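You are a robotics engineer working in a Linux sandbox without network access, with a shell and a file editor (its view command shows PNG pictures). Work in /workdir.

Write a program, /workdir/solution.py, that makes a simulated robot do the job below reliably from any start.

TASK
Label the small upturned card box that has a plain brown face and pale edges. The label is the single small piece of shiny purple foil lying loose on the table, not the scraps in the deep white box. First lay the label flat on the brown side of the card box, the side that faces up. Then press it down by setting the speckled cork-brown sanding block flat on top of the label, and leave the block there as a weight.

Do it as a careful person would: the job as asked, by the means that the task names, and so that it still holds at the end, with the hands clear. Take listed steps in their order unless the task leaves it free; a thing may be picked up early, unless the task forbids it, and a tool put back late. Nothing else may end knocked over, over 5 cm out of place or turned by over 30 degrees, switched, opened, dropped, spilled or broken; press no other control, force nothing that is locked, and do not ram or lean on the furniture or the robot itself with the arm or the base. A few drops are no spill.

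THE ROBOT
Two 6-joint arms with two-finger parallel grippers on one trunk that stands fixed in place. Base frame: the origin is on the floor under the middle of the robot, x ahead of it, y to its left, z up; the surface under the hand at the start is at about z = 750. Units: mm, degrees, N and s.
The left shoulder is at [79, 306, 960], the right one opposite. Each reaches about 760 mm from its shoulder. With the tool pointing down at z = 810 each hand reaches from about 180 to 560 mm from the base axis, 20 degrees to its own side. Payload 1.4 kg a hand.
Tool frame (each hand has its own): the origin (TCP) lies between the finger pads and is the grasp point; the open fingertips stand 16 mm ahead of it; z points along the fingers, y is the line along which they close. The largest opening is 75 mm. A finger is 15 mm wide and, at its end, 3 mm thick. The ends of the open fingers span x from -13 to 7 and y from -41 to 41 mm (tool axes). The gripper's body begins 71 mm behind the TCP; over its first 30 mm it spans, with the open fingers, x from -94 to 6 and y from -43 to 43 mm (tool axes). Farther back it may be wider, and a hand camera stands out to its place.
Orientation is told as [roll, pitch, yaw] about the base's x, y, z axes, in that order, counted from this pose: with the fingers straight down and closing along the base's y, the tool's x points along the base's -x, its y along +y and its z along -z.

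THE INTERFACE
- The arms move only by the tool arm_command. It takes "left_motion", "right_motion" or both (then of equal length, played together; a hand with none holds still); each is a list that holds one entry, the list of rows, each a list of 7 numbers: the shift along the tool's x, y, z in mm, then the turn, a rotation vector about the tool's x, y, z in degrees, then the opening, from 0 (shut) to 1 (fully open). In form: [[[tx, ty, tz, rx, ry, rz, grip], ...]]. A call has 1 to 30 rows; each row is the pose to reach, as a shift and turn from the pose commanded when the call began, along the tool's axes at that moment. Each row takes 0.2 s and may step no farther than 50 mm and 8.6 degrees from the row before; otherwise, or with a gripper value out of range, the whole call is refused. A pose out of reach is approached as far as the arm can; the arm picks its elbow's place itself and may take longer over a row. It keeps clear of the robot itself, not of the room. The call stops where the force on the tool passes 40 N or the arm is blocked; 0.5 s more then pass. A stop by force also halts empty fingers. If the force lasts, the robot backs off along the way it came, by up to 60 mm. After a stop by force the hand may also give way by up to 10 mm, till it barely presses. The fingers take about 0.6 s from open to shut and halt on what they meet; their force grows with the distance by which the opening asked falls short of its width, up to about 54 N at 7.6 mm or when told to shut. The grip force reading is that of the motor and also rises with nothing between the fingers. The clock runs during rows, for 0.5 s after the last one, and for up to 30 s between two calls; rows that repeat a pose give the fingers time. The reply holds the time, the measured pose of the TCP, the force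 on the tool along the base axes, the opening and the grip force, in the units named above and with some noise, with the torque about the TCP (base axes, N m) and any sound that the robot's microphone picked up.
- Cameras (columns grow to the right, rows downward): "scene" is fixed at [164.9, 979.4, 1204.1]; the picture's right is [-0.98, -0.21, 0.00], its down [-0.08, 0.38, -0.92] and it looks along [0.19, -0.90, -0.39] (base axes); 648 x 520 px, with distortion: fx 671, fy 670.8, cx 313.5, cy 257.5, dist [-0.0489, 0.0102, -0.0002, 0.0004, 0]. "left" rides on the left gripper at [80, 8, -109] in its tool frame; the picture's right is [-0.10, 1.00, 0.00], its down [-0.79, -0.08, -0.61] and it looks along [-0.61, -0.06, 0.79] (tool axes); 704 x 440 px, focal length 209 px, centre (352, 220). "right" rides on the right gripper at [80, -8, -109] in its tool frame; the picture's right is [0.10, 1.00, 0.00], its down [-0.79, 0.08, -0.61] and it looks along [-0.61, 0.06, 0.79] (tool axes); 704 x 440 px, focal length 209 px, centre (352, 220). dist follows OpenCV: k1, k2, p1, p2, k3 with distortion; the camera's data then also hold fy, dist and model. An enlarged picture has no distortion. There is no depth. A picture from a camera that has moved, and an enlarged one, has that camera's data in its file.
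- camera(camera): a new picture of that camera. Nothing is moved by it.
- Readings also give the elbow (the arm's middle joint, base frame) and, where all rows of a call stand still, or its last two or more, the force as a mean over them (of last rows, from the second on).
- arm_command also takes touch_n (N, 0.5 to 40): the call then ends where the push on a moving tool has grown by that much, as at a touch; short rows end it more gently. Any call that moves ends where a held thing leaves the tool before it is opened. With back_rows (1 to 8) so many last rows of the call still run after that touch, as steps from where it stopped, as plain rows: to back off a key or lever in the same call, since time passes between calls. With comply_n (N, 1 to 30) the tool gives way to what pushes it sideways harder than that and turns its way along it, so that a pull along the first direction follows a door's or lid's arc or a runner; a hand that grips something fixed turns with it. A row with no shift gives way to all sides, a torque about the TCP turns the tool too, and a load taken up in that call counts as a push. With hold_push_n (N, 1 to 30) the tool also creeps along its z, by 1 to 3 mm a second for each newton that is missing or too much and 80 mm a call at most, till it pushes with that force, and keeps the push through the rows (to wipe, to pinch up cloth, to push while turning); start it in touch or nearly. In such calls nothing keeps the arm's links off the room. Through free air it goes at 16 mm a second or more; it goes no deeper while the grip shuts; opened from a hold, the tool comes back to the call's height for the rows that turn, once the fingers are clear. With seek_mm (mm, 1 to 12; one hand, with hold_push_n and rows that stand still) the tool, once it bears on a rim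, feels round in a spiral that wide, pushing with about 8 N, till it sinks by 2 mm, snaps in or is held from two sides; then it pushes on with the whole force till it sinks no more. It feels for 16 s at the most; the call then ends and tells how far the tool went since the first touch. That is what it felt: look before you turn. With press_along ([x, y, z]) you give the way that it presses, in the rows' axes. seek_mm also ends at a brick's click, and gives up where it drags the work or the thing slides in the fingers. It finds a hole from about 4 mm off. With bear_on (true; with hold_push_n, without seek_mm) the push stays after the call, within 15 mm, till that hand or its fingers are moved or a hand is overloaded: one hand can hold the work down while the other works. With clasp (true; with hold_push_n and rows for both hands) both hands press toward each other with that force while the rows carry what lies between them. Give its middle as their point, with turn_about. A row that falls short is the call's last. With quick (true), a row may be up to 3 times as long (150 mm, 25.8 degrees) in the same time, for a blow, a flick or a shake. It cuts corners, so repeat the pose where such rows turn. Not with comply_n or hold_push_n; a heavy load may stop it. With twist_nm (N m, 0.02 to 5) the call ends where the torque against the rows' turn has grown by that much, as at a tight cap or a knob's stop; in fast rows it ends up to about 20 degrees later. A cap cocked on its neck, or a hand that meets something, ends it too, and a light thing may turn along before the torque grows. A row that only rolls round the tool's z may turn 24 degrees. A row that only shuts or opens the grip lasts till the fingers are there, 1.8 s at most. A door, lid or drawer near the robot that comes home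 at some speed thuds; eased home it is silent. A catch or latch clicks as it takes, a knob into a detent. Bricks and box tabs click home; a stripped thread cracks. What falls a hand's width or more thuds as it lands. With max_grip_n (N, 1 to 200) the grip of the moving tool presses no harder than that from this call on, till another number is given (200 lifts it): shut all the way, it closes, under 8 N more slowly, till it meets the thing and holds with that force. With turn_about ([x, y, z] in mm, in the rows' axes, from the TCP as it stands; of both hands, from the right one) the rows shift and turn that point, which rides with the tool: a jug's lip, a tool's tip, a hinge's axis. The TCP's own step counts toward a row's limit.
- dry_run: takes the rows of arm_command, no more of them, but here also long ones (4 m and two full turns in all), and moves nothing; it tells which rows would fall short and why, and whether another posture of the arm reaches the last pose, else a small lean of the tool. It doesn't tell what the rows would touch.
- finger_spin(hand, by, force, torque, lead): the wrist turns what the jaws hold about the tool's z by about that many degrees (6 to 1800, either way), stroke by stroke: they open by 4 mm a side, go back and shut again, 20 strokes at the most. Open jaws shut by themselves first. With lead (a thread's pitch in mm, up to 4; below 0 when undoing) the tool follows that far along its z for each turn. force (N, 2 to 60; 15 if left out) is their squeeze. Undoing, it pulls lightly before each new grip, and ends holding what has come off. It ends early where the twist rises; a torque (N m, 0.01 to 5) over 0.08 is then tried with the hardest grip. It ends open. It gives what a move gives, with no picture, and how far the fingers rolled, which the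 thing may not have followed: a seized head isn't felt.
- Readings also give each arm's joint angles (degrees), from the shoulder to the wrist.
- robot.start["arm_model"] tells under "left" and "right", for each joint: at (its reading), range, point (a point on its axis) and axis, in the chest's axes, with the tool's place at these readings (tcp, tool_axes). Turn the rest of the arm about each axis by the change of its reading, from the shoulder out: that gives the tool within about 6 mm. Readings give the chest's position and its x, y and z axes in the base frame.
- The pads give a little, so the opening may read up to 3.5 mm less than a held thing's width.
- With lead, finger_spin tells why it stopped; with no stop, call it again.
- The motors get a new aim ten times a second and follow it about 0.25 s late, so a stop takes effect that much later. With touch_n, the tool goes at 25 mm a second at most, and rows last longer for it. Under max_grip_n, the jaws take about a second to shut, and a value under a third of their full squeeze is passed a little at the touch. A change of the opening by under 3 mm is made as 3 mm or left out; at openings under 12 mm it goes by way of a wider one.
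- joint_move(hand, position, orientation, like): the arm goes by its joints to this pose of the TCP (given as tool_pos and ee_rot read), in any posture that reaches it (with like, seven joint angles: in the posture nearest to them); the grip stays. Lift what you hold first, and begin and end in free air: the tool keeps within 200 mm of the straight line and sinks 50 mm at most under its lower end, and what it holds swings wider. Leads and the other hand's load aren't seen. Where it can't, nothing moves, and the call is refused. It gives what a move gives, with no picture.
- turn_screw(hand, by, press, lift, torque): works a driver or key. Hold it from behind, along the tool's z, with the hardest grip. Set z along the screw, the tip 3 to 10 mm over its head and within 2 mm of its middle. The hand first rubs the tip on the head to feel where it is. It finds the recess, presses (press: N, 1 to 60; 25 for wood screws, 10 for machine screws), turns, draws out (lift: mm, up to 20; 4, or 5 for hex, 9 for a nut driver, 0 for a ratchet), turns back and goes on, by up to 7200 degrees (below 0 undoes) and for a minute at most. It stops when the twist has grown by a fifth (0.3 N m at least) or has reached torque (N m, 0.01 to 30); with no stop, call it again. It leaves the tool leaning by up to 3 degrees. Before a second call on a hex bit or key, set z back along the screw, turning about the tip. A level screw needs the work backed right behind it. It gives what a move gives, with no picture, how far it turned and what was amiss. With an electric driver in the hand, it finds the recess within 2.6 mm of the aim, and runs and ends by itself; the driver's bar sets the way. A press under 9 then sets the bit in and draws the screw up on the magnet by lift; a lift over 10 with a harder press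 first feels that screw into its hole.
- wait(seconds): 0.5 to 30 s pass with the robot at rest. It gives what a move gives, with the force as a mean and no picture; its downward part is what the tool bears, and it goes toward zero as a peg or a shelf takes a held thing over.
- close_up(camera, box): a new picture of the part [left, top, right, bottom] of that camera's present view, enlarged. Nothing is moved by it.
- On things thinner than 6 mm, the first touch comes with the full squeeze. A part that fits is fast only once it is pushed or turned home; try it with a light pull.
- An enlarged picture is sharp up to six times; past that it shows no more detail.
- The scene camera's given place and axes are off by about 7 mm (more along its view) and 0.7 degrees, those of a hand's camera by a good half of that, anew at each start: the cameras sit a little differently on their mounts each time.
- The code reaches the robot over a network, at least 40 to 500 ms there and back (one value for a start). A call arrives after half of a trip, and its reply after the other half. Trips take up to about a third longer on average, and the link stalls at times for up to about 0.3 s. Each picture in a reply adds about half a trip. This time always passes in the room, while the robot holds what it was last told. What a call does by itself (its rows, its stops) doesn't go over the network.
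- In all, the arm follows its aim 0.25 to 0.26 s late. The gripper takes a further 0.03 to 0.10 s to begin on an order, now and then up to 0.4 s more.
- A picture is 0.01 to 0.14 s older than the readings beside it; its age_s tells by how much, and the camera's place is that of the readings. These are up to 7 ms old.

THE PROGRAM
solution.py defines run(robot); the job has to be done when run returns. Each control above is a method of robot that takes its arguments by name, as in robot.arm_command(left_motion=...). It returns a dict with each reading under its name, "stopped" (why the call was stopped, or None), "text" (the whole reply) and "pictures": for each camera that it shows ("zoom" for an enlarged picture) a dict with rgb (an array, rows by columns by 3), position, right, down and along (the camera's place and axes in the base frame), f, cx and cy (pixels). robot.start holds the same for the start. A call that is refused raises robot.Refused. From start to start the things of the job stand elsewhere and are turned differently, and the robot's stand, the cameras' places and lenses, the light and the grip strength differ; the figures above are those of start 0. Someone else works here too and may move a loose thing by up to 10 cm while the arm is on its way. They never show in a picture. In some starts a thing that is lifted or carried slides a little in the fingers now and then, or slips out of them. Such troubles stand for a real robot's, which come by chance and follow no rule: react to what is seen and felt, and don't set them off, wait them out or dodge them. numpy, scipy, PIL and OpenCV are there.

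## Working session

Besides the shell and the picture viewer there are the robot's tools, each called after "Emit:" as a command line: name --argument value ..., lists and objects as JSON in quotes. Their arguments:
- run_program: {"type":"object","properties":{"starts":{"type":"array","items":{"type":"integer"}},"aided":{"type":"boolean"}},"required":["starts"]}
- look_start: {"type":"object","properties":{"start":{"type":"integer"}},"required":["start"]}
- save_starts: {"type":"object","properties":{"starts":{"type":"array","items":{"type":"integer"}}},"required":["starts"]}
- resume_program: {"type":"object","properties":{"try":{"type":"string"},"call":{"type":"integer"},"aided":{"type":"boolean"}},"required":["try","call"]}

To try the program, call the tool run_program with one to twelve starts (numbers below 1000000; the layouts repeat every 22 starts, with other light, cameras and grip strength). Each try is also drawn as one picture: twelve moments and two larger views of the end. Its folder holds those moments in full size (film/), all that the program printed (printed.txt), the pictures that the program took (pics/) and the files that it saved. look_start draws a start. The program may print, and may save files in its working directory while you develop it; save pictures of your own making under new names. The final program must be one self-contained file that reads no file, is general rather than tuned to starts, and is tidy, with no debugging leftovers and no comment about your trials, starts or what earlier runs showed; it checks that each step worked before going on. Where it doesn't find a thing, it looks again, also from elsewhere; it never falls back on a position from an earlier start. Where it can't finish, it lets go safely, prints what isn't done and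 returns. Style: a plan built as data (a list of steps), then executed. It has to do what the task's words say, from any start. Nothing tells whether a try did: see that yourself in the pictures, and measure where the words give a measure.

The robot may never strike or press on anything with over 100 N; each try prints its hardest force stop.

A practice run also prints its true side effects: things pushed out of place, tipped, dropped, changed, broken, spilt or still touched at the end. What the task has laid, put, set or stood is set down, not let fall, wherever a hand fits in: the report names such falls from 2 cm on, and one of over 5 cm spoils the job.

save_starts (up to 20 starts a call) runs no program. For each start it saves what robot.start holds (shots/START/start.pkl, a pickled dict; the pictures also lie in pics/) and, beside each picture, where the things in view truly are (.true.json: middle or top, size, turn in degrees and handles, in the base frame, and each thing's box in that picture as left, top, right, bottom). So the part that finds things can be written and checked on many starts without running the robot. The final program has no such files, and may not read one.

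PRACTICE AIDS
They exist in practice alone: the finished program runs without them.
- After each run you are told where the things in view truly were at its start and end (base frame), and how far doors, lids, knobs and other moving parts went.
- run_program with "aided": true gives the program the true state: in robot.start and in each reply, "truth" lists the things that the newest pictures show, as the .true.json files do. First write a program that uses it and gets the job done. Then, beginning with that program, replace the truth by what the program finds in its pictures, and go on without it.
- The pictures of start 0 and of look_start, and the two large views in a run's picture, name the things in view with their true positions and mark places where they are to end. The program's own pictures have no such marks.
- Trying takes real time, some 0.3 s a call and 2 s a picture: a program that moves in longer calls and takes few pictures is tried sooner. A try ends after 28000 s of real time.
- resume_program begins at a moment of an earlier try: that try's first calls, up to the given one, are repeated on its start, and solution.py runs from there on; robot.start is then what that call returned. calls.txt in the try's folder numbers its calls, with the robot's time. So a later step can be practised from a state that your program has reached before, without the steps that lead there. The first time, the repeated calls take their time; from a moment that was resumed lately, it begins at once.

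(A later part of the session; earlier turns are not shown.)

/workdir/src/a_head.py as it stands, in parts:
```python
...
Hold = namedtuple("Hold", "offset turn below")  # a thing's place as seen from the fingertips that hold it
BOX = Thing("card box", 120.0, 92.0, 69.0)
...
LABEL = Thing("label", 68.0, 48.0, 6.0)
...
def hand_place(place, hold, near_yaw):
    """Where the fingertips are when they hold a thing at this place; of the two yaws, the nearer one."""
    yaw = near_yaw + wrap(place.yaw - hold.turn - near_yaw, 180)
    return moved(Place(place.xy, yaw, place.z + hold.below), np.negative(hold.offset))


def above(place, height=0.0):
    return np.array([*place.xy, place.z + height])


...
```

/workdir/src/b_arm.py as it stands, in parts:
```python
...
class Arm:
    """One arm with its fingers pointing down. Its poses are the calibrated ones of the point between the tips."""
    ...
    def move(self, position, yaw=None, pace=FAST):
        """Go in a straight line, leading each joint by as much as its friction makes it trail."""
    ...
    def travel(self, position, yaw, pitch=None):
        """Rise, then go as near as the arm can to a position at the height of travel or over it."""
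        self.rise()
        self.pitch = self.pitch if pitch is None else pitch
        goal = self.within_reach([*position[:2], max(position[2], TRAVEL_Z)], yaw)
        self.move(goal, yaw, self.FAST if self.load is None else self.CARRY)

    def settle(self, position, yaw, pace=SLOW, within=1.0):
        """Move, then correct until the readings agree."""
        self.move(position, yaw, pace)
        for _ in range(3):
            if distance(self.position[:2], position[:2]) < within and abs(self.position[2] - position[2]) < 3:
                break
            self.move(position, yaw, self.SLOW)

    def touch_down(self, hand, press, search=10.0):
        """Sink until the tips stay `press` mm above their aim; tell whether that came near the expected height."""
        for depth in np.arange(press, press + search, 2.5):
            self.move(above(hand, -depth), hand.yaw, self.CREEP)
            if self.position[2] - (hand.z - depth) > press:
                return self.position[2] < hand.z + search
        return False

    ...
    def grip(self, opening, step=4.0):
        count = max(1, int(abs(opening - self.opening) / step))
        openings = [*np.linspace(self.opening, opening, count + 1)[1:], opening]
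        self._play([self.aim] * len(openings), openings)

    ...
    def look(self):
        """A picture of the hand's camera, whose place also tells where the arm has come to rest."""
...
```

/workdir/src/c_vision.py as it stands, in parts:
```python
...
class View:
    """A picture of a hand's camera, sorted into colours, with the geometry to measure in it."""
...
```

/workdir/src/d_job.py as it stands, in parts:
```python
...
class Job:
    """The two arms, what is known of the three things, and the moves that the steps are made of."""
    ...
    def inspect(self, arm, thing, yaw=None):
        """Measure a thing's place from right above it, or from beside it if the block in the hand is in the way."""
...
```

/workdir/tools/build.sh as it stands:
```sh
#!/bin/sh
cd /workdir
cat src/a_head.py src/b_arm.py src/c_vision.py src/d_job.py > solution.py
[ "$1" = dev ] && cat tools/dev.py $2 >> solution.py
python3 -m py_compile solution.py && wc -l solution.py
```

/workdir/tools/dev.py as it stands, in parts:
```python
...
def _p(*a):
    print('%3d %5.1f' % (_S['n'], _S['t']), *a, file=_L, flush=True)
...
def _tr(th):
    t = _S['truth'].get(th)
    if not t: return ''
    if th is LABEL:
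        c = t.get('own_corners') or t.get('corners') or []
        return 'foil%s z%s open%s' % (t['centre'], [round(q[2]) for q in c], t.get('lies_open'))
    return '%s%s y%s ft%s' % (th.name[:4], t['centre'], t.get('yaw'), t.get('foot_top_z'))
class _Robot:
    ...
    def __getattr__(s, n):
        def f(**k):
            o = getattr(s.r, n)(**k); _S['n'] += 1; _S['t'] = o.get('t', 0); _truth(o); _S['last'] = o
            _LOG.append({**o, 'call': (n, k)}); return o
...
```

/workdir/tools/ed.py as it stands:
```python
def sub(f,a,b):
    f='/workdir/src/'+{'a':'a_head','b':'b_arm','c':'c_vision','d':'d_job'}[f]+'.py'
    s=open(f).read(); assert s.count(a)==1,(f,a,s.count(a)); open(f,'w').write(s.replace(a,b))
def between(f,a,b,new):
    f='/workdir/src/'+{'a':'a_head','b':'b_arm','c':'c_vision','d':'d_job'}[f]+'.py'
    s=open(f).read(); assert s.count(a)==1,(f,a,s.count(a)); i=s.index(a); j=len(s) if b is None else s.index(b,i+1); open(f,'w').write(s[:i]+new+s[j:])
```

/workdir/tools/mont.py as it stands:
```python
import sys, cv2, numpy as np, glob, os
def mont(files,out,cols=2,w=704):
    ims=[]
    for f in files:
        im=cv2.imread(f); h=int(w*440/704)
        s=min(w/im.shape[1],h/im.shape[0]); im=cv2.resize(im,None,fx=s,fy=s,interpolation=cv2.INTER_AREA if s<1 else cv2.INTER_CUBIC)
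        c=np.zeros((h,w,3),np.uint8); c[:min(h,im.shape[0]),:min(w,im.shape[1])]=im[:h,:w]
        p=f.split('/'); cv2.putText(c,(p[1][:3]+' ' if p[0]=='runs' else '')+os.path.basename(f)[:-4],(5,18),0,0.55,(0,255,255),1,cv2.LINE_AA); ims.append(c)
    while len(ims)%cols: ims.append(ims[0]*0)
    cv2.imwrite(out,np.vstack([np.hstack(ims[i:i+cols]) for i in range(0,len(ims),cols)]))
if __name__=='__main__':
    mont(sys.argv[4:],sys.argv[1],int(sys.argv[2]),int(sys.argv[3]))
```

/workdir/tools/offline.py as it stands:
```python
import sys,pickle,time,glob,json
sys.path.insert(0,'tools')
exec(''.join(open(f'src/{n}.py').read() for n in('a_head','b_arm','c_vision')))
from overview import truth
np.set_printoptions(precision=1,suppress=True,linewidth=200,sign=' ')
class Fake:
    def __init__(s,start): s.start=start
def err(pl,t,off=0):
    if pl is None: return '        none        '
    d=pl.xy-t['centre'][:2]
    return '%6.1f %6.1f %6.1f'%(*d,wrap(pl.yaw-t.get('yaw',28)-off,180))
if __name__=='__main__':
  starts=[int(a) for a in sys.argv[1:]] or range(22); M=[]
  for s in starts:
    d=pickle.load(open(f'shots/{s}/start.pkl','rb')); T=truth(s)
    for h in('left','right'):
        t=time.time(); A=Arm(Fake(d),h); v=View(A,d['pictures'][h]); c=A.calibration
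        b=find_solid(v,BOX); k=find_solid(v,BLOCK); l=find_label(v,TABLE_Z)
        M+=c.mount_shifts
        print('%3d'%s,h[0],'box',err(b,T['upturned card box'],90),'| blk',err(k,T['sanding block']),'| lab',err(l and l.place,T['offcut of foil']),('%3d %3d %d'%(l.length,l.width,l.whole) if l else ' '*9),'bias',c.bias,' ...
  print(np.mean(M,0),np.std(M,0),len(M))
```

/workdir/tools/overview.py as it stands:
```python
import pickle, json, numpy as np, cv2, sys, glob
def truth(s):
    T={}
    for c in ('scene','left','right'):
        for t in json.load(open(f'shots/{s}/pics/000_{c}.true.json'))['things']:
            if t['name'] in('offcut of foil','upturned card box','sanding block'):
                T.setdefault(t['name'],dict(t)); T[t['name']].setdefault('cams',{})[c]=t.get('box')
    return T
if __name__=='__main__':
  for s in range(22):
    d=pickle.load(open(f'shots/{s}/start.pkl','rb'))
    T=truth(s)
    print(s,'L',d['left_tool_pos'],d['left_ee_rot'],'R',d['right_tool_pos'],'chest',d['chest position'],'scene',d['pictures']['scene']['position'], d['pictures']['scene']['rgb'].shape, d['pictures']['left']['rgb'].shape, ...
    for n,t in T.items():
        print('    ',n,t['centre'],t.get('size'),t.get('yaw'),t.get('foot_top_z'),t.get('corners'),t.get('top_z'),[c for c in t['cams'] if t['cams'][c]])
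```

Emit:
run_program --starts '[0]' --aided true

```text
start 0: the program ran to its end; ended at 221 s after 135 calls; force stops 0; side effects: none; picture: runs/009_start0/film.png
truly, at the start (base frame, mm): offcut of foil middle [325.0, 205.0, 754.0], its own corners [[283.0, 211.0, 761.0], [306.0, 169.0, 754.0], [367.0, 200.0, 756.0], [342.0, 241.0, 760.0]], 100% lying open; upturned card box middle [425.0, 447.0, 784.0], turned -60.0 degrees; sanding block middle [284.0, 40.0, 765.0], turned -77.0 degrees; free end of the tape middle [283.0, -178.0, 828.0], slid to 0.0 (shut 0.0, open 45.0); tape roll middle [367.0, -176.0, 808.0], turned to 0.0 degrees (shut 0.0, open 360.0); red tape dispenser middle [355.0, -176.0, 798.0], turned -89.0 degrees; wooden box middle [319.0, 630.0, 846.0], turned 159.0 degrees; swivel lid middle [498.0, 343.0, 780.0], turned to 128.7 degrees (shut 0.0, open 135.0); swivel lid middle [323.0, 646.0, 851.0], turned to -0.0 degrees (shut 0.0, open 135.0); wooden pot middle [440.0, 188.0, 758.0], turned -50.0 degrees; wooden pot middle [498.0, 278.0, 761.0], turned -80.0 degrees; wooden box middle [500.0, 255.0, 763.0], turned -86.0 degrees; swivel lid middle [256.0, 662.0, 810.0], turned to -0.0 degrees (shut 0.0, open 135.0); small patterned box middle [332.0, -247.0, 758.0], turned -92.0 degrees; swivel lid middle [447.0, 656.0, 866.0], turned to -0.0 degrees (shut 0.0, open 135.0); wooden pot middle [552.0, -77.0, 780.0], turned -95.0 degrees
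truly, at the end (base frame, mm): offcut of foil middle [307.0, 219.0, 757.0], its own corners [[266.0, 223.0, 750.0], [297.0, 187.0, 756.0], [343.0, 205.0, 750.0], [327.0, 249.0, 762.0]], 90% lying open; upturned card box middle [387.0, 395.0, 784.0], turned -61.0 degrees; sanding block middle [284.0, 40.0, 765.0], turned -77.0 degrees; wooden pot middle [440.0, 188.0, 758.0], turned -50.0 degrees; wooden box middle [500.0, 255.0, 763.0], turned -86.0 degrees; wooden pot middle [498.0, 278.0, 761.0], turned -80.0 degrees; free end of the tape middle [283.0, -178.0, 828.0], slid to 0.0 (shut 0.0, open 45.0); red gift box lid middle [336.0, -366.0, 783.0], turned -93.0 degrees; swivel lid middle [498.0, 343.0, 780.0], turned to 128.7 degrees (shut 0.0, open 135.0); small patterned box middle [332.0, -247.0, 758.0], turned -92.0 degrees; tape roll middle [367.0, -176.0, 808.0], turned to 0.0 degrees (shut 0.0, open 360.0); offcut of foil middle [511.0, -316.0, 933.0], its own corners [[472.0, -277.0, 920.0], [499.0, -371.0, 932.0], [552.0, -355.0, 946.0], [526.0, -263.0, 927.0]], 100% lying open; ball of spoilt foil middle [499.0, -256.0, 910.0], turned 98.0 degrees; red tape dispenser middle [355.0, -176.0, 798.0], turned -89.0 degrees; ball of spoilt foil middle [549.0, -352.0, 910.0], turned -27.0 degrees; offcut of foil middle [553.0, -385.0, 932.0], its own corners [[503.0, -369.0, 933.0], [519.0, -421.0, 938.0], [603.0, -399.0, 938.0], [587.0, -348.0, 932.0]], 100% lying open
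truly, parts that move: free end of the tape slides from 0 (shut) to 45 (open) mm: 0 at the start, 0 to 0 on the way, 0 at the end; tape roll turns from 0 (shut) to 360 (open) degrees: 0 at the start, 0 to 0 on the way, 0 at the end; swivel lid turns from 0 (shut) to 135 (open) degrees: 128.7 at the start, 128.7 to 128.7 on the way, 128.7 at the end; swivel lid turns from 0 (shut) to 135 (open) degrees: -0 at the start, -0 to -0 on the way, -0 at the end; swivel lid turns from 0 (shut) to 135 (open) degrees: -0 at the start, -0 to -0 on the way, -0 at the end; swivel lid turns from 0 (shut) to 135 (open) degrees: -0 at the start, -0 to -0 on the way, -0 at the end; swivel lid turns from 0 (shut) to 135 (open) degrees: 128.7 at the start, 128.7 to 128.7 on the way, 128.7 at the end; swivel lid turns from 0 (shut) to 135 (open) degrees: 0 at the start, 0 to 0 on the way, 0 at the end
pick up the label: the label is not in the hand
pick up the label: the label is not in the hand
pick up the label: the left arm was stopped: stopped in row 3 (left hand): the held thing left the tool; the commanded pose is now the measured one
bring the label within reach: the label is not in the hand
pick up the label: the left arm was stopped: stopped in row 3 (left hand): the held thing left the tool; the commanded pose is now the measured one
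bring the label within reach: the label is not in the hand
pick up the label: the label is not in the hand
pick up the label: the label has gone from under the hand
pick up the label: the label has gone from under the hand
pick up the label: the label is not in the hand
pick up the label: the label has gone from under the hand
Not done: pick up the label; lay the label on the box; bring the sanding block within reach; pick up the sanding block; set the block on the label; take the hands clear
```

```bash
cd /workdir && head -62 runs/009_start0/dev.txt | cut -c1-215; ls runs/009_start0/pics/*.png | tr '\n' ' ' | sed 's,runs/009_start0/pics/,,g'
```

```text
  0   0.0 r LOOK  card[-16.8  22.    3. ] sand[  0.9  12.7   2.7] labe[-6.1 15.8  0.4] | b [ 2.7  4.5  4. ] sd [ 0.4  0.4  2.4] tw0.0 m [ 3.  -0.9  1. ] 1 
  0   0.0 l LOOK  card[ 2.3  2.8  0.6] sand[ 4.  -3.3  0.6] labe[ 2.5 -1.1  1.5] | b [-2.7 -1.8  4.5] sd [ 0.7  0.6  2.6] tw0.0 m [-1.6  3.4 -5. ] 1 
  0   0.0 ===== find the card box
  1   1.9 r move [ 271.6   31.8  975. ] y0 p0 v36 err [-0.1  1.   1.7] dy0.0 F [-0.9 -2.4 -2.4] w74.9 
  2   6.0 r move [ 260. -330.  975.] y0 p0 v36 err [-0.4 -0.8 -1.9] dy0.3 F [-2.2  1.  -1.6] w74.9 
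  3   8.4 l move [ 450.4  459.2  889. ] y22 p0 v36 err [-0.6 -0.7 -0.1] dy-0.0 F [-9.7 -2.9 -2. ] w74.9 
  4   0.0 l LOOK  card[-0.4 -0.6  0.1] | b [-2.8 -2.   3.3] sd [ 0.6  0.4  0.4] tw-0.6 m [-1.6  3.4 -5.1] 2 
  4   0.0 ===== bring the label within reach
  4   0.0 ===== pick up the label
  5  12.5 l move [ 351.1  195.4  864. ] y-20 p0 v36 err [-0.7  0.1 -0.1] dy0.1 F [ 1.8  0.   0.1] w74.9 
  6   0.0 l LOOK  card[ 4.5 -0.  -0.5] sand[ 1.1 -0.1 -0.2] labe[ 1.2 -0.4 -1.7] | b [-1.9 -1.6  4.2] sd [ 0.3  0.3  1.2] tw-0.4 m [-1.6  3.4 -5.2] 3 
  7  16.9 l move [ 326.2  204.6  864. ] y-63 p0 v36 err [-0.4  0.3  0.2] dy0.2 F [ 2.7 -0.5 -0.7] w74.9 
  8  19.1 l move [ 326.2  204.6  770. ] y-64 p0 v22 err [-2.3 -0.4 -1.1] dy-0.4 F [-0.2  0.2  1.9] w74.9 
  9   0.0 l LOOK  labe[ 1.1  0.1 -0.1] | b [-1.9 -1.6  4.2] sd [ 0.3  0.3  1.2] tw-0.4 m [-1.7  3.4 -5.2] 4 
 10  21.3 l move [ 326.1  205.1  762. ] y-62 p0 v5 err [-2.3  0.  -1.8] dy-0.0 F [-2.   0.2  0.8] w74.9 
 11  22.6 l move [ 326.1  205.1  762. ] y-62 p0 v10 err [-0.6  0.3 -0. ] dy0.1 F [-0.7 -0.3 -1.9] w74.9 
 12  24.4 l move [ 326.1  205.1  747. ] y-62 p0 v5 err [-1.6 -0.2  7.2] dy-0.2 F [-0.1  1.2  8.6] w74.9 
 12  24.4    learn_height [-1.9 -1.6 -0. ]
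 13  26.0 l grip 63.0 w 61.9 f 4.1 [ 324.6  204.6  750. ] foil[324.0, 203.0, 760.0] z[772, 753, 756, 760] open0.96 sand[284.0, 40.0, 765.0] y-77.0 ft[750.0, 780.0]
 14  28.7 l move [ 324.6  204.6  770. ] y-62 p0 v5 err [-0.1 -0.1  1. ] dy0.0 F [ 3.6 -0.7 -2.7] w64.2 foil[315.0, 193.0, 756.0] z[766, 754, 757, 765] open1.0
 15  30.9 l move [ 324.6  204.5  864. ] y-62 p0 v22 err [-0.6 -0.   0.4] dy0.0 F [ 1.  -0.1 -2.6] w64.2 foil[315.0, 193.0, 756.0] z[766, 754, 757, 765] open1.0
 17  32.6 l grip 75.0 w 74.9 f 0.1 [ 324.4  204.7  865.7] foil[315.0, 193.0, 756.0] z[766, 754, 757, 765] open1.0 sand[284.0, 40.0, 765.0] y-77.0 ft[750.0, 780.0]
 17  32.6 !!!!! Setback('the label is not in the hand')
 17  32.6 ===== bring the label within reach
 18  36.0 l move [ 330.  230.  950.] y-15 p0 v36 err [-1.   0.1  2. ] dy-0.4 F [-1.3 -1.1 -3.6] w74.9 
 19   0.0 l LOOK  card[ 3.5  3.   0. ] sand[ 2.4  6.8  0.2] labe[ 4.   4.2 -1.6] | b [-1.4 -1.7  2.4] sd [ 0.4  0.4  1.5] tw-0.4 m [-1.7  3.4 -5.2] 4 
 19   0.0 ===== pick up the label
 20  38.5 l move [ 342.2  188.   864. ] y-22 p0 v36 err [-1.4 -0.5  0.1] dy-0.3 F [-0.2  0.5  2.1] w74.9 
 21   0.0 l LOOK  card[ 3.7 -0.3 -0.3] sand[ 1.1  2.3  0. ] labe[ 2.9  1.  -0.9] | b [-1.6 -1.5  3.4] sd [ 0.3  0.4  1.3] tw-0.4 m [-1.6  3.4 -5.2] 5 
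 22  42.0 l move [ 317.9  194.   864. ] y-63 p0 v36 err [ 0.5 -0.3  0.3] dy0.1 F [ 3.4 -0.8 -0.3] w74.9 
 23  44.2 l move [ 317.9  194.   770. ] y-63 p0 v22 err [-2.2  0.5 -0.1] dy-0.3 F [-0.3 -0.1  2. ] w74.9 
 24   0.0 l LOOK  labe[ 1.9  0.2  2. ] | b [-1.6 -1.5  3.4] sd [ 0.3  0.4  1.3] tw-0.4 m [-1.7  3.4 -5.2] 6 
 25  46.3 l move [ 316.9  193.2  770. ] y-60 p0 v10 err [ 0.1 -0.8 -0.8] dy0.0 F [-3.9  2.5  1.4] w74.9 
 26   0.0 l LOOK  labe[ 1.9  1.   2.9] | b [-1.6 -1.5  3.4] sd [ 0.3  0.4  1.3] tw-0.4 m [-1.7  3.4 -5.2] 7 
 27  48.3 l move [ 316.9  194.   762. ] y-59 p0 v5 err [-3.   1.5 -1.3] dy-0.1 F [-1.1  0.   1.7] w74.9 
 28  49.5 l move [ 316.9  194.   762. ] y-59 p0 v10 err [ 1.9 -1.2  0.6] dy0.1 F [-0.7 -0.9 -1.5] w74.9 
 29  50.8 l move [ 316.9  194.   762. ] y-59 p0 v10 err [ 0.5 -0.2  0.2] dy0.0 F [-2.7  1.8  0.9] w74.9 
 30  52.6 l move [ 316.9  194.   747. ] y-59 p0 v5 err [-1.   0.7  6.7] dy-0.1 F [-1.9 -0.4  7.2] w74.9 
 30  52.6    learn_height [-1.6 -1.5 -0.3]
 31  54.2 l grip 63.0 w 64.2 f 4.5 [ 316.9  195.   749.8] foil[310.0, 204.0, 758.0] z[750, 755, 751, 754] open0.98 sand[284.0, 40.0, 765.0] y-77.0 ft[750.0, 780.0]
 32  56.2 l move [ 316.9  195.   769.8] y-59 p0 v5 err [-0.4  0.2  0.3] dy0.0 F [-0.7 -0.8 -3.3] w63.5 foil[309.0, 204.0, 758.0] z[750, 755, 751, 754] open1.0
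 33  58.5 l move [ 316.5  195.2  864. ] y-59 p0 v22 err [ 0.   1.   0.2] dy0.0 F [-0.1  0.  -1.5] w63.5 foil[309.0, 204.0, 758.0] z[750, 755, 751, 754] open1.0
 35  60.2 l grip 75.0 w 74.9 f 0.0 [ 316.9  195.4  865.8] foil[309.0, 204.0, 758.0] z[750, 755, 751, 754] open1.0 sand[284.0, 40.0, 765.0] y-77.0 ft[750.0, 780.0]
 35  60.2 !!!!! Setback('the label is not in the hand')
 35  60.2 ===== bring the label within reach
 36  63.3 l move [ 330.  230.  950.] y-15 p0 v36 err [-0.4  0.5  1.4] dy-0.0 F [-1.8 -0.2 -3. ] w74.9 
 37   0.0 l LOOK  card[ 3.1  3.   0. ] sand[ 1.8  7.7  0.4] labe[ 3.4  2.4 -7. ] | b [-1.2 -1.6  1.8] sd [ 0.4  0.4  1.5] tw-0.4 m [-1.7  3.4 -5.2] 7 
 37   0.0 ===== pick up the label
 38  65.5 l move [ 335.9  197.7  864. ] y-21 p0 v36 err [ 0.4 -0.4 -0.8] dy-0.4 F [ 0.3  0.7  1.1] w74.9 
 39   0.0 l LOOK  card[ 3.6 -0.2 -0.3] sand[ 0.6  3.5  0. ] labe[  2.4  -0.1 -10.5] | b [-1.5 -1.4  3. ] sd [ 0.3  0.3  1.3] tw-0.4 m [-1.7  3.4 -5.2] 8 
 40  69.5 l move [ 311.4  203.9  864. ] y-72 p0 v36 err [-0.2  0.1 -0. ] dy0.2 F [ 3.1 -0.9  0.2] w74.9 
 41  71.7 l move [ 311.4  203.9  770. ] y-72 p0 v22 err [-3.1  1.8 -1.3] dy0.1 F [-1.8  1.   1.7] w74.9 
 42   0.0 l LOOK  labe[ 4.9 -2.6 -9.4] | b [-1.5 -1.4  3. ] sd [ 0.3  0.3  1.3] tw-0.4 m [-1.7  3.4 -5.2] 9 
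 43  73.6 l move [ 313.9  201.4  770. ] y-72 p0 v10 err [ 1.8 -1.8  0.6] dy-0.2 F [-0.5  1.   0.4] w74.9 
 44  74.9 l move [ 313.9  201.4  770. ] y-71 p0 v10 err [ 0.7 -0.3  0.3] dy0.4 F [-1.2  0.2  2.1] w74.9 
 45   0.0 l LOOK  labe[  4.6  -2.9 -10.1] | b [-1.5 -1.4  3. ] sd [ 0.3  0.3  1.3] tw-0.4 m [-1.7  3.4 -5.2] 10 
 46  77.1 l move [ 313.6  201.1  762. ] y-72 p0 v5 err [-1.2  0.8 -0.7] dy0.1 F [-0.1  0.3  2. ] w74.9 
 47  78.3 l move [ 313.6  201.1  762. ] y-72 p0 v10 err [ 3.1 -1.4  1.2] dy-0.2 F [ 5.3 -0.8 -2.5] w74.9 
 48  79.6 l move [ 313.6  201.1  762. ] y-72 p0 v10 err [ 0.5 -0.9  0.3] dy-0.1 F [-1.   1.7  1.3] w74.9 
 49  80.9 l move [ 313.6  201.1  762. ] y-72 p0 v10 err [-1.6  1.1 -0.5] dy0.1 F [-1.8  0.9  0.7] w74.9 
 50  82.7 l move [ 313.6  201.1  747. ] y-72 p0 v5 err [-1.8  0.7  6.5] dy-0.0 F [-4.1  2.1  8.1] w74.9 
 50  82.7    learn_height [-1.5 -1.4 -0.5]
000_left.png 000_right.png 000_scene.png 005_left.png 008_left.png 012_left.png 021_left.png 025_left.png 027_left.png 031_left.png 033_left.png 043_left.png 047_left.png 050_left.png 054_left.png 057_left.png 069_left.png 073_left.png 075_left.png 079_left.png 081_left.png 092_left.png 096_left.png 099_left.png 102_left.png 106_left.png 117_left.png 120_left.png 122_left.png 126_left.png 128_left.png 132_left.png 136_left.png 139_left.png 143_left.png 145_left.png 154_left.png 158_left.png 160_left.png 163_left.png 166_left.png 
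```

```bash
cd /workdir && sed -n '63,200p' runs/009_start0/dev.txt | grep -E "grip|v5 .*foil|!!!|learn" | cut -c1-165; python3 tools/mont.py view/a.png 3 500 runs/009_start0/pics/0{12,21,31,33,43,54}_left.png;  python3 - <<'E'
import pickle
d=pickle.load(open('runs/009_start0/dev.pkl','rb'))
for i in (13,14): print(d['log'][i]['text'][:1500]); print(d['log'][i]['call'])
E
```

```text
 51  84.3 l grip 63.0 w 63.5 f 3.9 [ 312.6  201.7  749.9] foil[310.0, 207.0, 759.0] z[751, 754, 751, 754] open0.95 sand[284.0, 40.0, 765.0] y-77.0 ft[750.0, 780.0]
 52  85.3 !!!!! Setback('the left arm was stopped: stopped in row 3 (left hand): the held thing left the tool; the commanded pose is now the measured one')
 55  89.5 l grip 75.0 w 74.5 f 0.1 [ 313.   202.4  865.2] foil[309.0, 208.0, 758.0] z[750, 754, 751, 754] open0.98 sand[284.0, 40.0, 765.0] y-77.0 ft[750.0, 780.0]
 55  89.5 !!!!! Setback('the label is not in the hand')
 69 111.6    learn_height [-1.4 -1.4 -0.4]
 70 113.1 l grip 63.0 w 63.5 f 2.8 [ 311.7  206.1  749.7] foil[310.0, 209.0, 759.0] z[750, 755, 751, 754] open0.97 sand[284.0, 40.0, 765.0] y-77.0 ft[750.0, 780.0]
 71 114.7 !!!!! Setback('the left arm was stopped: stopped in row 3 (left hand): the held thing left the tool; the commanded pose is now the measured one')
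 74 118.8 l grip 75.0 w 74.9 f 0.0 [ 312.5  205.9  865.2] foil[309.0, 209.0, 758.0] z[750, 754, 751, 754] open0.99 sand[284.0, 40.0, 765.0] y-77.0 ft[750.0, 780.0]
 74 118.8 !!!!! Setback('the label is not in the hand')
 89 142.7    learn_height [-1.5 -1.4 -0.2]
 90 144.1 l grip 63.0 w 61.6 f 3.0 [ 314.8  207.5  750. ] foil[311.0, 214.0, 760.0] z[750, 759, 754, 753] open0.92 sand[284.0, 40.0, 765.0] y-77.0 ft[750.0, 780.0]
 91 146.2 l move [ 314.8  207.5  770. ] y-72 p0 v5 err [ 0.9 -0.   1. ] dy0.0 F [ 1.7 -0.4 -2.7] w63.8 foil[309.0, 215.0, 758.0] z[750, 756, 752, 754] open0.99
 94 150.4 l grip 75.0 w 74.5 f 0.1 [ 316.   207.9  865.8] foil[309.0, 215.0, 758.0] z[750, 756, 752, 754] open0.99 sand[284.0, 40.0, 765.0] y-77.0 ft[750.0, 780.0]
 94 150.4 !!!!! Setback('the label is not in the hand')
103   0.0 !!!!! Setback('the label has gone from under the hand')
109   0.0 !!!!! Setback('the label has gone from under the hand')
121 197.9    learn_height [-1.7 -1.5 -0.5]
122 199.4 l grip 63.0 w 63.5 f 3.5 [ 312.8  213.4  749.5] foil[311.0, 217.0, 757.0] z[750, 757, 750, 762] open0.92 sand[284.0, 40.0, 765.0] y-77.0 ft[750.0, 780.0]
123 201.4 l move [ 312.8  213.4  769.5] y-71 p0 v5 err [ 1.2 -0.   1. ] dy0.0 F [ 0.8 -1.  -2.6] w63.1 foil[307.0, 219.0, 757.0] z[750, 756, 750, 762] open0.9
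126 205.4 l grip 75.0 w 74.9 f 0.0 [ 314.9  213.6  866.6] foil[307.0, 219.0, 757.0] z[750, 756, 750, 762] open0.9 sand[284.0, 40.0, 765.0] y-77.0 ft[750.0, 780.0]
126 205.4 !!!!! Setback('the label is not in the hand')
135   0.0 !!!!! Setback('the label has gone from under the hand')
t: 26.0
left_tool_pos: [324.8, 204.0, 766.0]
left_ee_rot: [0.5, 2.2, -62.0]
left_ft_force: [-1.7, 0.8, 9.4]
left_mean force: [-1.93, 1.06, 8.78]
left_moment: [-0.18, -0.04, 0.02]
left_grip_width: 61.9
left_grasp_force: 4.1
left_joint angles: [26.2, 29.6, 0.0, 121.3, 30.6, 91.7, -35.8]
left_elbow: [194.9, 233.9, 1189.0]
right_tool_pos: [259.3, -330.0, 985.5]
right_ee_rot: [-3.4, -4.0, 0.3]
right_ft_force: [-2.0, 1.3, -1.2]
right_mean force: [-1.76, 0.75, -0.93]
right_moment: [-0.05, 0.04, 0.01]
right_grip_width: 74.9
right_grasp_force: 0.1
right_joint angles: [-5.0, -9.8, 0.0, 111.8, 73.7, 93.0, -5.2]
right_elbow: [35.0, -297.9, 1220.1]
left joints allow a turn about the tool's z of: [80.0, -160.0]
chest position: [-0.1, -0.0, 960.1]
chest axes: [[1.0, 0.0, 0.0001], [0.0, 1.0, 0.0001], [-0.0001, -0.0001, 1.0]]
('arm_command', {'left_motion': [[[0.0, 0.0, 0.0, 0.0, 0.0, 0.0, 0.9466666666666667], [0.0, 0.0, 0.0, 0.0, 0.0, 0.0, 0.8933333333333333], [0.0, 0.0, 0.0, 0.0, 0.0, 0.0, 0.84], [0.0, 0.0, 0.0, 0.0, 0.0, 0.0, 0.84]]]})
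t: 28.7
left_tool_pos: [324.7, 203.9, 787.0]
left_ee_rot: [0.7, 2.2, -61.8]
left_ft_force: [3.6, -0.7, -2.7]
left_moment: [-0.03, 0.09, -0.06]
left_grip_width: 64.2
left_grasp_force: 0.0
left_joint angles: [26.3, 26.2, 0.0, 120.4, 34.8, 91.9, -35.5]
left_elbow: [181.9, 240.1, 1197.1]
right_tool_pos: [259.4, -330.1, 985.5]
right_ee_rot: [-3.4, -4.0, 0.3]
right_ft_force: [-1.0, 1.3, -0.8]
right_moment: [-0.04, 0.06, 0.01]
right_grip_width: 74.9
right_grasp_force: 0.1
right_joint angles: [-5.0, -9.8, 0.0, 111.8, 73.7, 93.0, -5.2]
right_elbow: [35.0, -297.9, 1220.1]
left joints allow a turn about the tool's z of: [80.0, -160.0]
chest position: [-0.0, -0.0, 960.1]
chest axes: [[1.0, 0.0, 0.0], [0.0, 1.0, 0.0], [0.0, 0.0, 1.0]]
('arm_command', {'left_motion': [[[-4.909721695374867, 4.038717861410479, -17.689397626811445, -0.9271811438179927, -1.3942063267714542, -0.05790747641487058, 0.84], [-4.669851675838566, 4.014219484574579, -21.398782415428673, -0.9435958096613412, -1.3674463653830808, -0.05825280767990963, 0.84], [-4.511912595035605, 3.771237830793782, -26.180465071941583, -0.8923596488284277, -1.3855078659005657, -0.05742322687349092, 0.84], [-4.64424836686486, 2.95298986949527, -31.023335757970692, -0.9151150286260773, -1.3556398144498278, -0.3075037514522319, 0.84], [-4.403421025921881, 2.9279896071931533, -34.731982802383776, -0.9322495934053054, -1.3290919881128977, -0.30788136432945185, 0.84], [-4.307017582497245, 2.917862845350644, -36.21539430317174, -0.9394323430684905, -1.3185584289219578, -0.3080434394912557, 0.84], [-4.307017582497245, 2.917862845350644, -36.21539430317174, -0.9394323430684905, -1.3185584289219578, -0.3080434394912557, 0.84]]]})
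```

View /workdir/view/a.png

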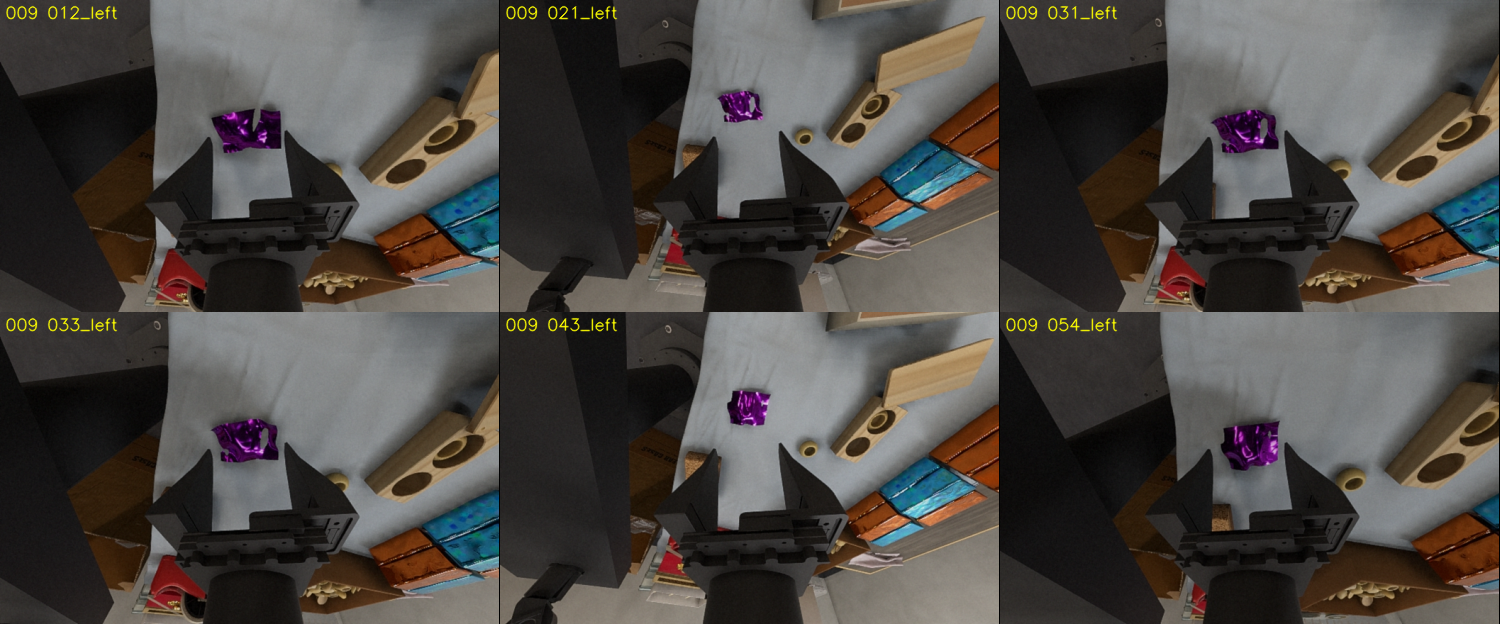

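```bash
cd /workdir && PYTHONPATH=tools python3 - <<'E'
from ed import *
E
sed -i "s/_S\['t'\] = o.get('t', 0)/_S['t'] = o.get('t', _S['t'])/" tools/dev.py
cat > tools/xh.py <<'E'

def _zoom(job, cam, p, half):
    r = job.left.robot
    if cam == 'scene':
        c = r.start['pictures'][cam]; d = np.array(p) - c['position']; z = d @ c['along']
        u = c['cx'] + c['f'] * d @ c['right'] / z; v = c['cy'] + c['f'] * d @ c['down'] / z
    else: u, v = 352, 195
    r.close_up(camera=cam, box=[int(u - half * 1.5), int(v - half), int(u + half * 1.5), int(v + half)])
def _snap(job, tag, scene=True):
    _zoom(job, 'left', None, 55)
    if scene: _zoom(job, 'scene', job.left.position, 42)
    _p('SNAP', tag, _tr(LABEL), _S['truth'][LABEL].get('own_corners'), 'top', _S['truth'][LABEL].get('top_z'))
def _hover(job, turn=90.0, off=(0.0, 0.0)):
    arm = job.left
    job.inspect(arm, BOX); place = job.inspect(arm, LABEL)
    hold = Hold(off, turn, 0.0)
    hand = hand_place(place, hold, -62 if turn == 90 else 28)
    arm.travel(above(hand), hand.yaw); arm.settle(above(hand, 20), hand.yaw, arm.CARRY, 4.0)
    hand = hand_place(job.look(arm)[LABEL], hold, hand.yaw)
    return arm, hand
E
cat tools/xh.py - > tools/x1.py <<'E'
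def _run(robot):
    job = Job(robot); arm, hand = _hover(job)
    _snap(job, 'hover')
    for gap_, in ((22,),):
        arm.grip(gap_, 12)
        arm.settle(above(hand, 14), hand.yaw, arm.CREEP, 1.0)
        arm.touch_down(hand, 3.0); _snap(job, 'down')
        arm.grip(12); _snap(job, 'half', False)
        arm.grip(0); _snap(job, 'shut')
        arm.move(above(arm.place, 25), pace=arm.CREEP); _snap(job, 'up')
        arm.touch_down(hand, 3.0); _snap(job, 'down again', False)
        arm.grip(gap_ + 6); _snap(job, 'opened', False)
        arm.grip(50); _snap(job, 'opened more', False)
        arm.move(above(arm.place, 25), pace=arm.CREEP); _snap(job, 'away')
E
tools/build.sh dev tools/x1.py
```

```text
1099 solution.py
```

Emit:
run_program --starts '[0]' --aided true

```text
start 0: the program ran to its end; ended at 75 s after 36 calls; force stops 0; side effects: none; picture: runs/010_start0/film.png
truly, at the start (base frame, mm): offcut of foil middle [325.0, 205.0, 754.0], its own corners [[283.0, 211.0, 761.0], [306.0, 169.0, 754.0], [367.0, 200.0, 756.0], [342.0, 241.0, 760.0]], 100% lying open; upturned card box middle [425.0, 447.0, 784.0], turned -60.0 degrees; sanding block middle [284.0, 40.0, 765.0], turned -77.0 degrees; free end of the tape middle [283.0, -178.0, 828.0], slid to 0.0 (shut 0.0, open 45.0); tape roll middle [367.0, -176.0, 808.0], turned to 0.0 degrees (shut 0.0, open 360.0); red tape dispenser middle [355.0, -176.0, 798.0], turned -89.0 degrees; wooden box middle [319.0, 630.0, 846.0], turned 159.0 degrees; swivel lid middle [498.0, 343.0, 780.0], turned to 128.7 degrees (shut 0.0, open 135.0); swivel lid middle [323.0, 646.0, 851.0], turned to -0.0 degrees (shut 0.0, open 135.0); wooden pot middle [440.0, 188.0, 758.0],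 turned -50.0 degrees; wooden pot middle [498.0, 278.0, 761.0], turned -80.0 degrees; wooden box middle [500.0, 255.0, 763.0], turned -86.0 degrees; swivel lid middle [256.0, 662.0, 810.0], turned to -0.0 degrees (shut 0.0, open 135.0); small patterned box middle [332.0, -247.0, 758.0], turned -92.0 degrees; swivel lid middle [447.0, 656.0, 866.0], turned to -0.0 degrees (shut 0.0, open 135.0); wooden pot middle [552.0, -77.0, 780.0], turned -95.0 degrees
truly, at the end (base frame, mm): offcut of foil middle [327.0, 209.0, 753.0], its own corners [[285.0, 212.0, 755.0], [313.0, 172.0, 755.0], [365.0, 202.0, 757.0], [344.0, 243.0, 762.0]], 100% lying open; upturned card box middle [425.0, 447.0, 784.0], turned -60.0 degrees; sanding block middle [284.0, 40.0, 765.0], turned -77.0 degrees; wooden pot middle [440.0, 188.0, 758.0], turned -50.0 degrees; wooden box middle [500.0, 255.0, 763.0], turned -86.0 degrees; wooden pot middle [498.0, 278.0, 761.0], turned -80.0 degrees; free end of the tape middle [283.0, -178.0, 828.0], slid to 0.0 (shut 0.0, open 45.0); red gift box lid middle [336.0, -366.0, 783.0], turned -93.0 degrees; swivel lid middle [498.0, 343.0, 780.0], turned to 128.7 degrees (shut 0.0, open 135.0); small patterned box middle [332.0, -247.0, 758.0], turned -92.0 degrees; tape roll middle [367.0, -176.0, 808.0], turned to 0.0 degrees (shut 0.0, open 360.0); offcut of foil middle [511.0, -316.0, 933.0], its own corners [[472.0, -277.0, 920.0], [499.0, -371.0, 932.0], [552.0, -355.0, 946.0], [526.0, -263.0, 927.0]], 100% lying open; ball of spoilt foil middle [499.0, -256.0, 910.0], turned 98.0 degrees; red tape dispenser middle [355.0, -176.0, 798.0], turned -89.0 degrees; ball of spoilt foil middle [549.0, -352.0, 910.0], turned -27.0 degrees; offcut of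 foil middle [553.0, -385.0, 932.0], its own corners [[503.0, -369.0, 933.0], [519.0, -421.0, 938.0], [603.0, -399.0, 938.0], [587.0, -348.0, 932.0]], 100% lying open
truly, parts that move: free end of the tape slides from 0 (shut) to 45 (open) mm: 0 at the start, 0 to 0 on the way, 0 at the end; tape roll turns from 0 (shut) to 360 (open) degrees: 0 at the start, 0 to 0 on the way, 0 at the end; swivel lid turns from 0 (shut) to 135 (open) degrees: 128.7 at the start, 128.7 to 128.7 on the way, 128.7 at the end; swivel lid turns from 0 (shut) to 135 (open) degrees: -0 at the start, -0 to -0 on the way, -0 at the end; swivel lid turns from 0 (shut) to 135 (open) degrees: -0 at the start, -0 to -0 on the way, -0 at the end; swivel lid turns from 0 (shut) to 135 (open) degrees: -0 at the start, -0 to -0 on the way, -0 at the end; swivel lid turns from 0 (shut) to 135 (open) degrees: 128.7 at the start, 128.7 to 128.7 on the way, 128.7 at the end; swivel lid turns from 0 (shut) to 135 (open) degrees: 0 at the start, 0 to 0 on the way, 0 at the end
```

```bash
cd /workdir && sed -n '10,60p' runs/010_start0/dev.txt | grep -v LOOK | sed 's/sand\[.*//' | cut -c1-235; python3 tools/mont.py view/a.png 4 400 runs/010_start0/pics/*zoom*.png
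```

```text
  8  17.9 l move [ 326.2  204.5  770. ] y-64 p0 v22 err [-1.8 -0.4 -1.1] dy-0.2 F [-0.5  0.   1.9] w74.9 
 11  17.9 SNAP hover foil[325.0, 205.0, 754.0] z[761, 754, 756, 760] open1.0 [[283.0, 211.0, 761.0], [306.0, 169.0, 754.0], [367.0, 200.0, 756.0], [342.0, 241.0, 760.0]] top 761.0
 12  20.9 l grip 22 w 22.0 f 0.0 [ 323.1  204.8  767.7] foil[325.0, 205.0, 754.0] z[761, 754, 756, 760] open1.0 
 13  22.4 l move [ 326.4  205.   764. ] y-62 p0 v5 err [-0.8 -0.6 -0.6] dy-0.3 F [-2.8  1.2  1.2] w22.0 
 14  23.6 l move [ 326.4  205.   764. ] y-62 p0 v10 err [ 2.6 -0.6  2.2] dy0.3 F [ 1.4 -0.7 -0.7] w22.0 
 15  24.9 l move [ 326.4  205.   764. ] y-62 p0 v10 err [-1.4  0.1 -0.6] dy-0.2 F [-0.3 -0.5  2.2] w22.0 
 16  26.1 l move [ 326.4  205.   764. ] y-62 p0 v10 err [-2.7  2.1 -1.9] dy0.1 F [-3.5  1.3  0.8] w22.0 
 17  28.0 l move [ 326.4  205.   747. ] y-62 p0 v5 err [-2.4  0.4  8.2] dy0.1 F [-2.3  2.  10.3] w22.0 
 19  28.0 SNAP down foil[322.0, 207.0, 752.0] z[752, 760, 759, 763] open1.0 [[280.0, 212.0, 752.0], [305.0, 171.0, 760.0], [363.0, 201.0, 759.0], [339.0, 241.0, 763.0]] top 763.0
 20  29.9 l grip 12 w 11.4 f 1.7 [ 324.2  205.6  755.2] foil[323.0, 207.0, 754.0] z[753, 762, 761, 760] open0.92 
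 21  29.9 SNAP half foil[323.0, 207.0, 754.0] z[753, 762, 761, 760] open0.92 [[285.0, 214.0, 753.0], [310.0, 175.0, 762.0], [358.0, 201.0, 761.0], [336.0, 240.0, 760.0]] top 762.0
 22  36.7 l grip 0 w 1.5 f 17.2 [ 324.2  205.8  755.2] foil[323.0, 207.0, 754.0] z[755, 762, 758, 762] open0.8 
 24  36.7 SNAP shut foil[323.0, 207.0, 754.0] z[755, 762, 758, 762] open0.8 [[289.0, 216.0, 755.0], [313.0, 177.0, 762.0], [356.0, 197.0, 758.0], [333.0, 238.0, 762.0]] top 762.0
 25  39.6 l move [ 324.2  205.8  780.2] y-62 p0 v5 err [-0.3  0.8  0.5] dy0.0 F [-0.1 -0.6 -1.9] w1.5 
 27  39.6 SNAP up foil[323.0, 207.0, 777.0] z[775, 787, 779, 783] open0.79 [[288.0, 215.0, 775.0], [312.0, 178.0, 787.0], [356.0, 197.0, 779.0], [334.0, 238.0, 783.0]] top 787.0
 28  43.1 l move [ 326.4  205.   747. ] y-62 p0 v5 err [-2.6  0.4  8.1] dy-0.1 F [-3.3  1.4  9.6] w1.5 
 29  43.1 SNAP down again foil[323.0, 206.0, 754.0] z[755, 762, 758, 762] open0.82 [[288.0, 215.0, 755.0], [313.0, 176.0, 762.0], [355.0, 196.0, 758.0], [333.0, 237.0, 762.0]] top 762.0
 30  60.4 l grip 28 w 28.5 f 0.0 [ 323.4  205.8  755.9] foil[324.0, 207.0, 753.0] z[754, 758, 756, 765] open1.0 
 31  60.4 SNAP opened foil[324.0, 207.0, 753.0] z[754, 758, 756, 765] open1.0 [[282.0, 211.0, 754.0], [310.0, 172.0, 758.0], [363.0, 199.0, 756.0], [340.0, 240.0, 765.0]] top 765.0
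 32  72.3 l grip 50 w 50.5 f 0.1 [ 323.5  205.7  755.9] foil[327.0, 209.0, 752.0] z[753, 752, 754, 759] open1.0 
 33  72.3 SNAP opened more foil[327.0, 209.0, 752.0] z[753, 752, 754, 759] open1.0 [[285.0, 212.0, 753.0], [313.0, 171.0, 752.0], [367.0, 201.0, 754.0], [345.0, 244.0, 759.0]] top 759.0
 34  75.0 l move [ 323.5  205.7  780.9] y-62 p0 v5 err [ 0.3 -0.5  0.4] dy0.0 F [ 0.2  0.2 -1.8] w50.5 
 36  75.0 SNAP away foil[327.0, 209.0, 753.0] z[755, 755, 757, 762] open1.0 [[285.0, 212.0, 755.0], [313.0, 172.0, 755.0], [365.0, 202.0, 757.0], [344.0, 243.0, 762.0]] top 762.0
 36  75.0 END foil[327.0, 209.0, 753.0] z[755, 755, 757, 762] open1.0 card[425.0, 447.0, 784.0] y-60.0 ft[750.0, 819.0] 
```

View /workdir/view/a.png

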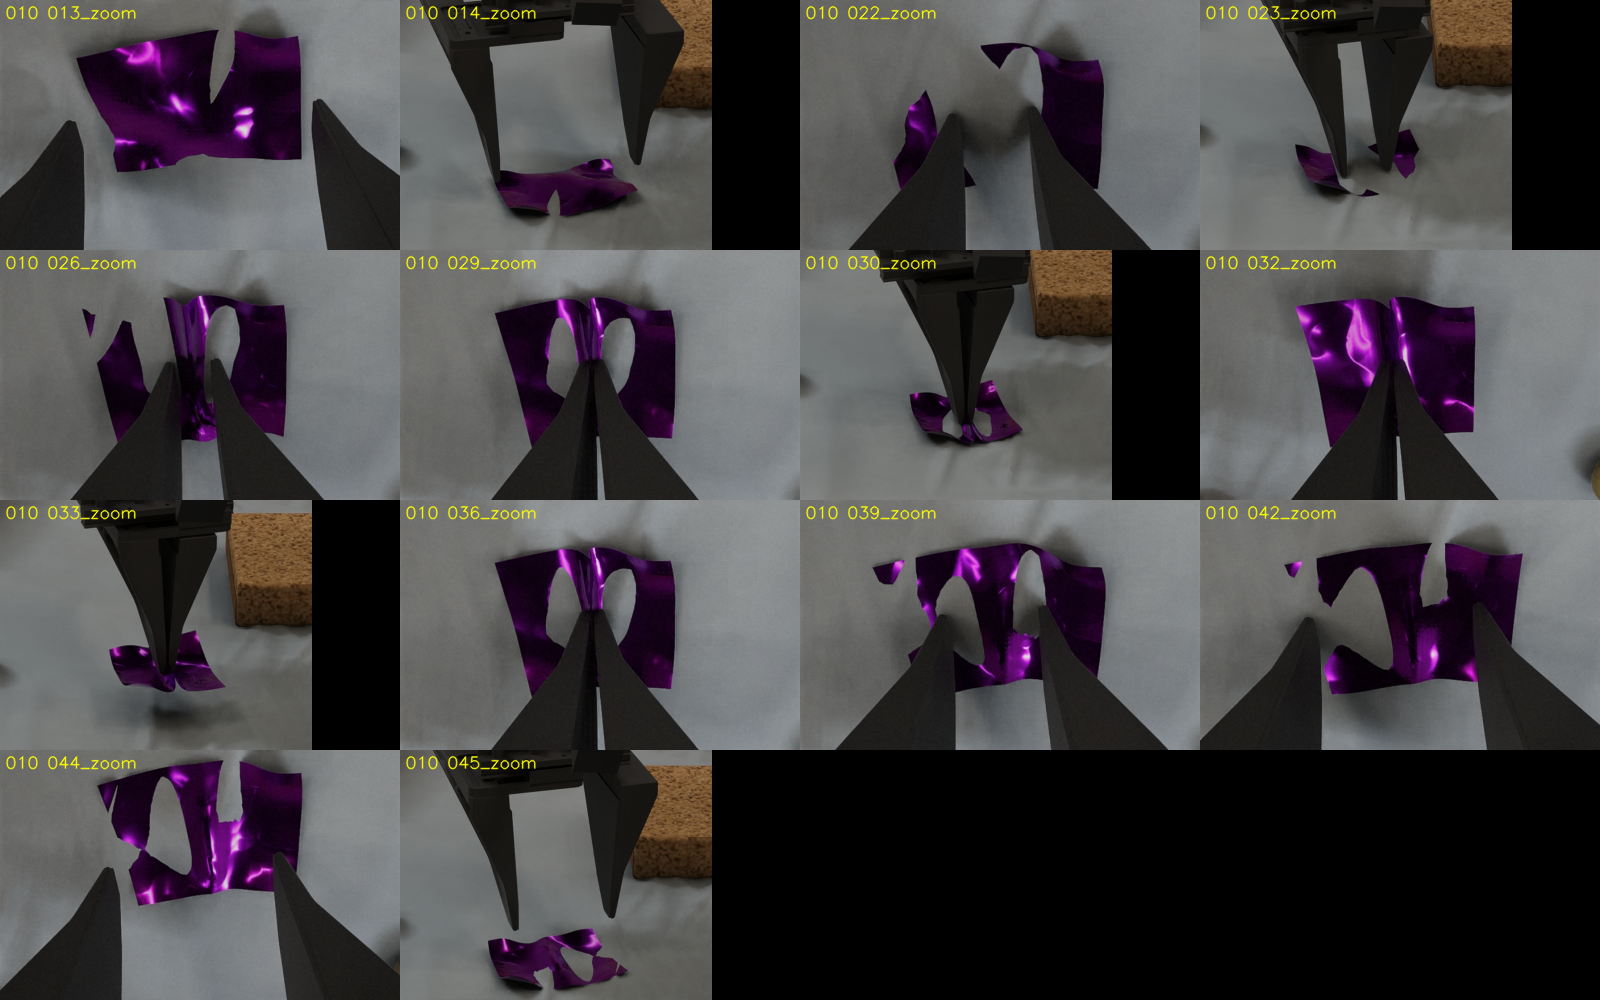

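```bash
cd /workdir && cat > tools/tipcal.py <<'E'
import sys,pickle
sys.path.insert(0,'tools')
from offline import *
D=[pickle.load(open(f'shots/{s}/start.pkl','rb')) for s in range(22)]
for ft in ((6,1.2,-.5),(6.5,2.0,-.5),(6,2,-.5),(6,1.8,-1)):
    View.FINGERTIP=ft; M={}
    for d in D:
        for h in('left','right'):
            A=Arm(Fake(d),h); v=View(A,d['pictures'][h]); M.setdefault(h,[]).extend(A.calibration.mount_shifts)
    print(ft,[(len(m),np.mean(m,0),np.std(m,0)) for m in M.values()])
E
python3 tools/tipcal.py
```

```text
(6, 1.2, -0.5) [(18, array([-1.2,  1.3,  0.5]), array([ 3.5,  3.1,  3.6])), (18, array([-3. ,  0.5,  4. ]), array([ 4.4,  2.4,  4.1]))]
(6.5, 2.0, -0.5) [(18, array([ 0.8,  1.5, -2.1]), array([ 3.6,  3.1,  3.7])), (18, array([-1.1,  0.4,  1.5]), array([ 4.5,  2.4,  4.2]))]
(6, 2, -0.5) [(18, array([ 0.4,  1.5, -2.1]), array([ 3.6,  3.1,  3.7])), (18, array([-1.6,  0.4,  1.5]), array([ 4.5,  2.4,  4.2]))]
(6, 1.8, -1) [(18, array([-0. ,  1.4, -2. ]), array([ 3.6,  3.1,  3.7])), (18, array([-2. ,  0.4,  1.7]), array([ 4.4,  2.4,  4.2]))]
```

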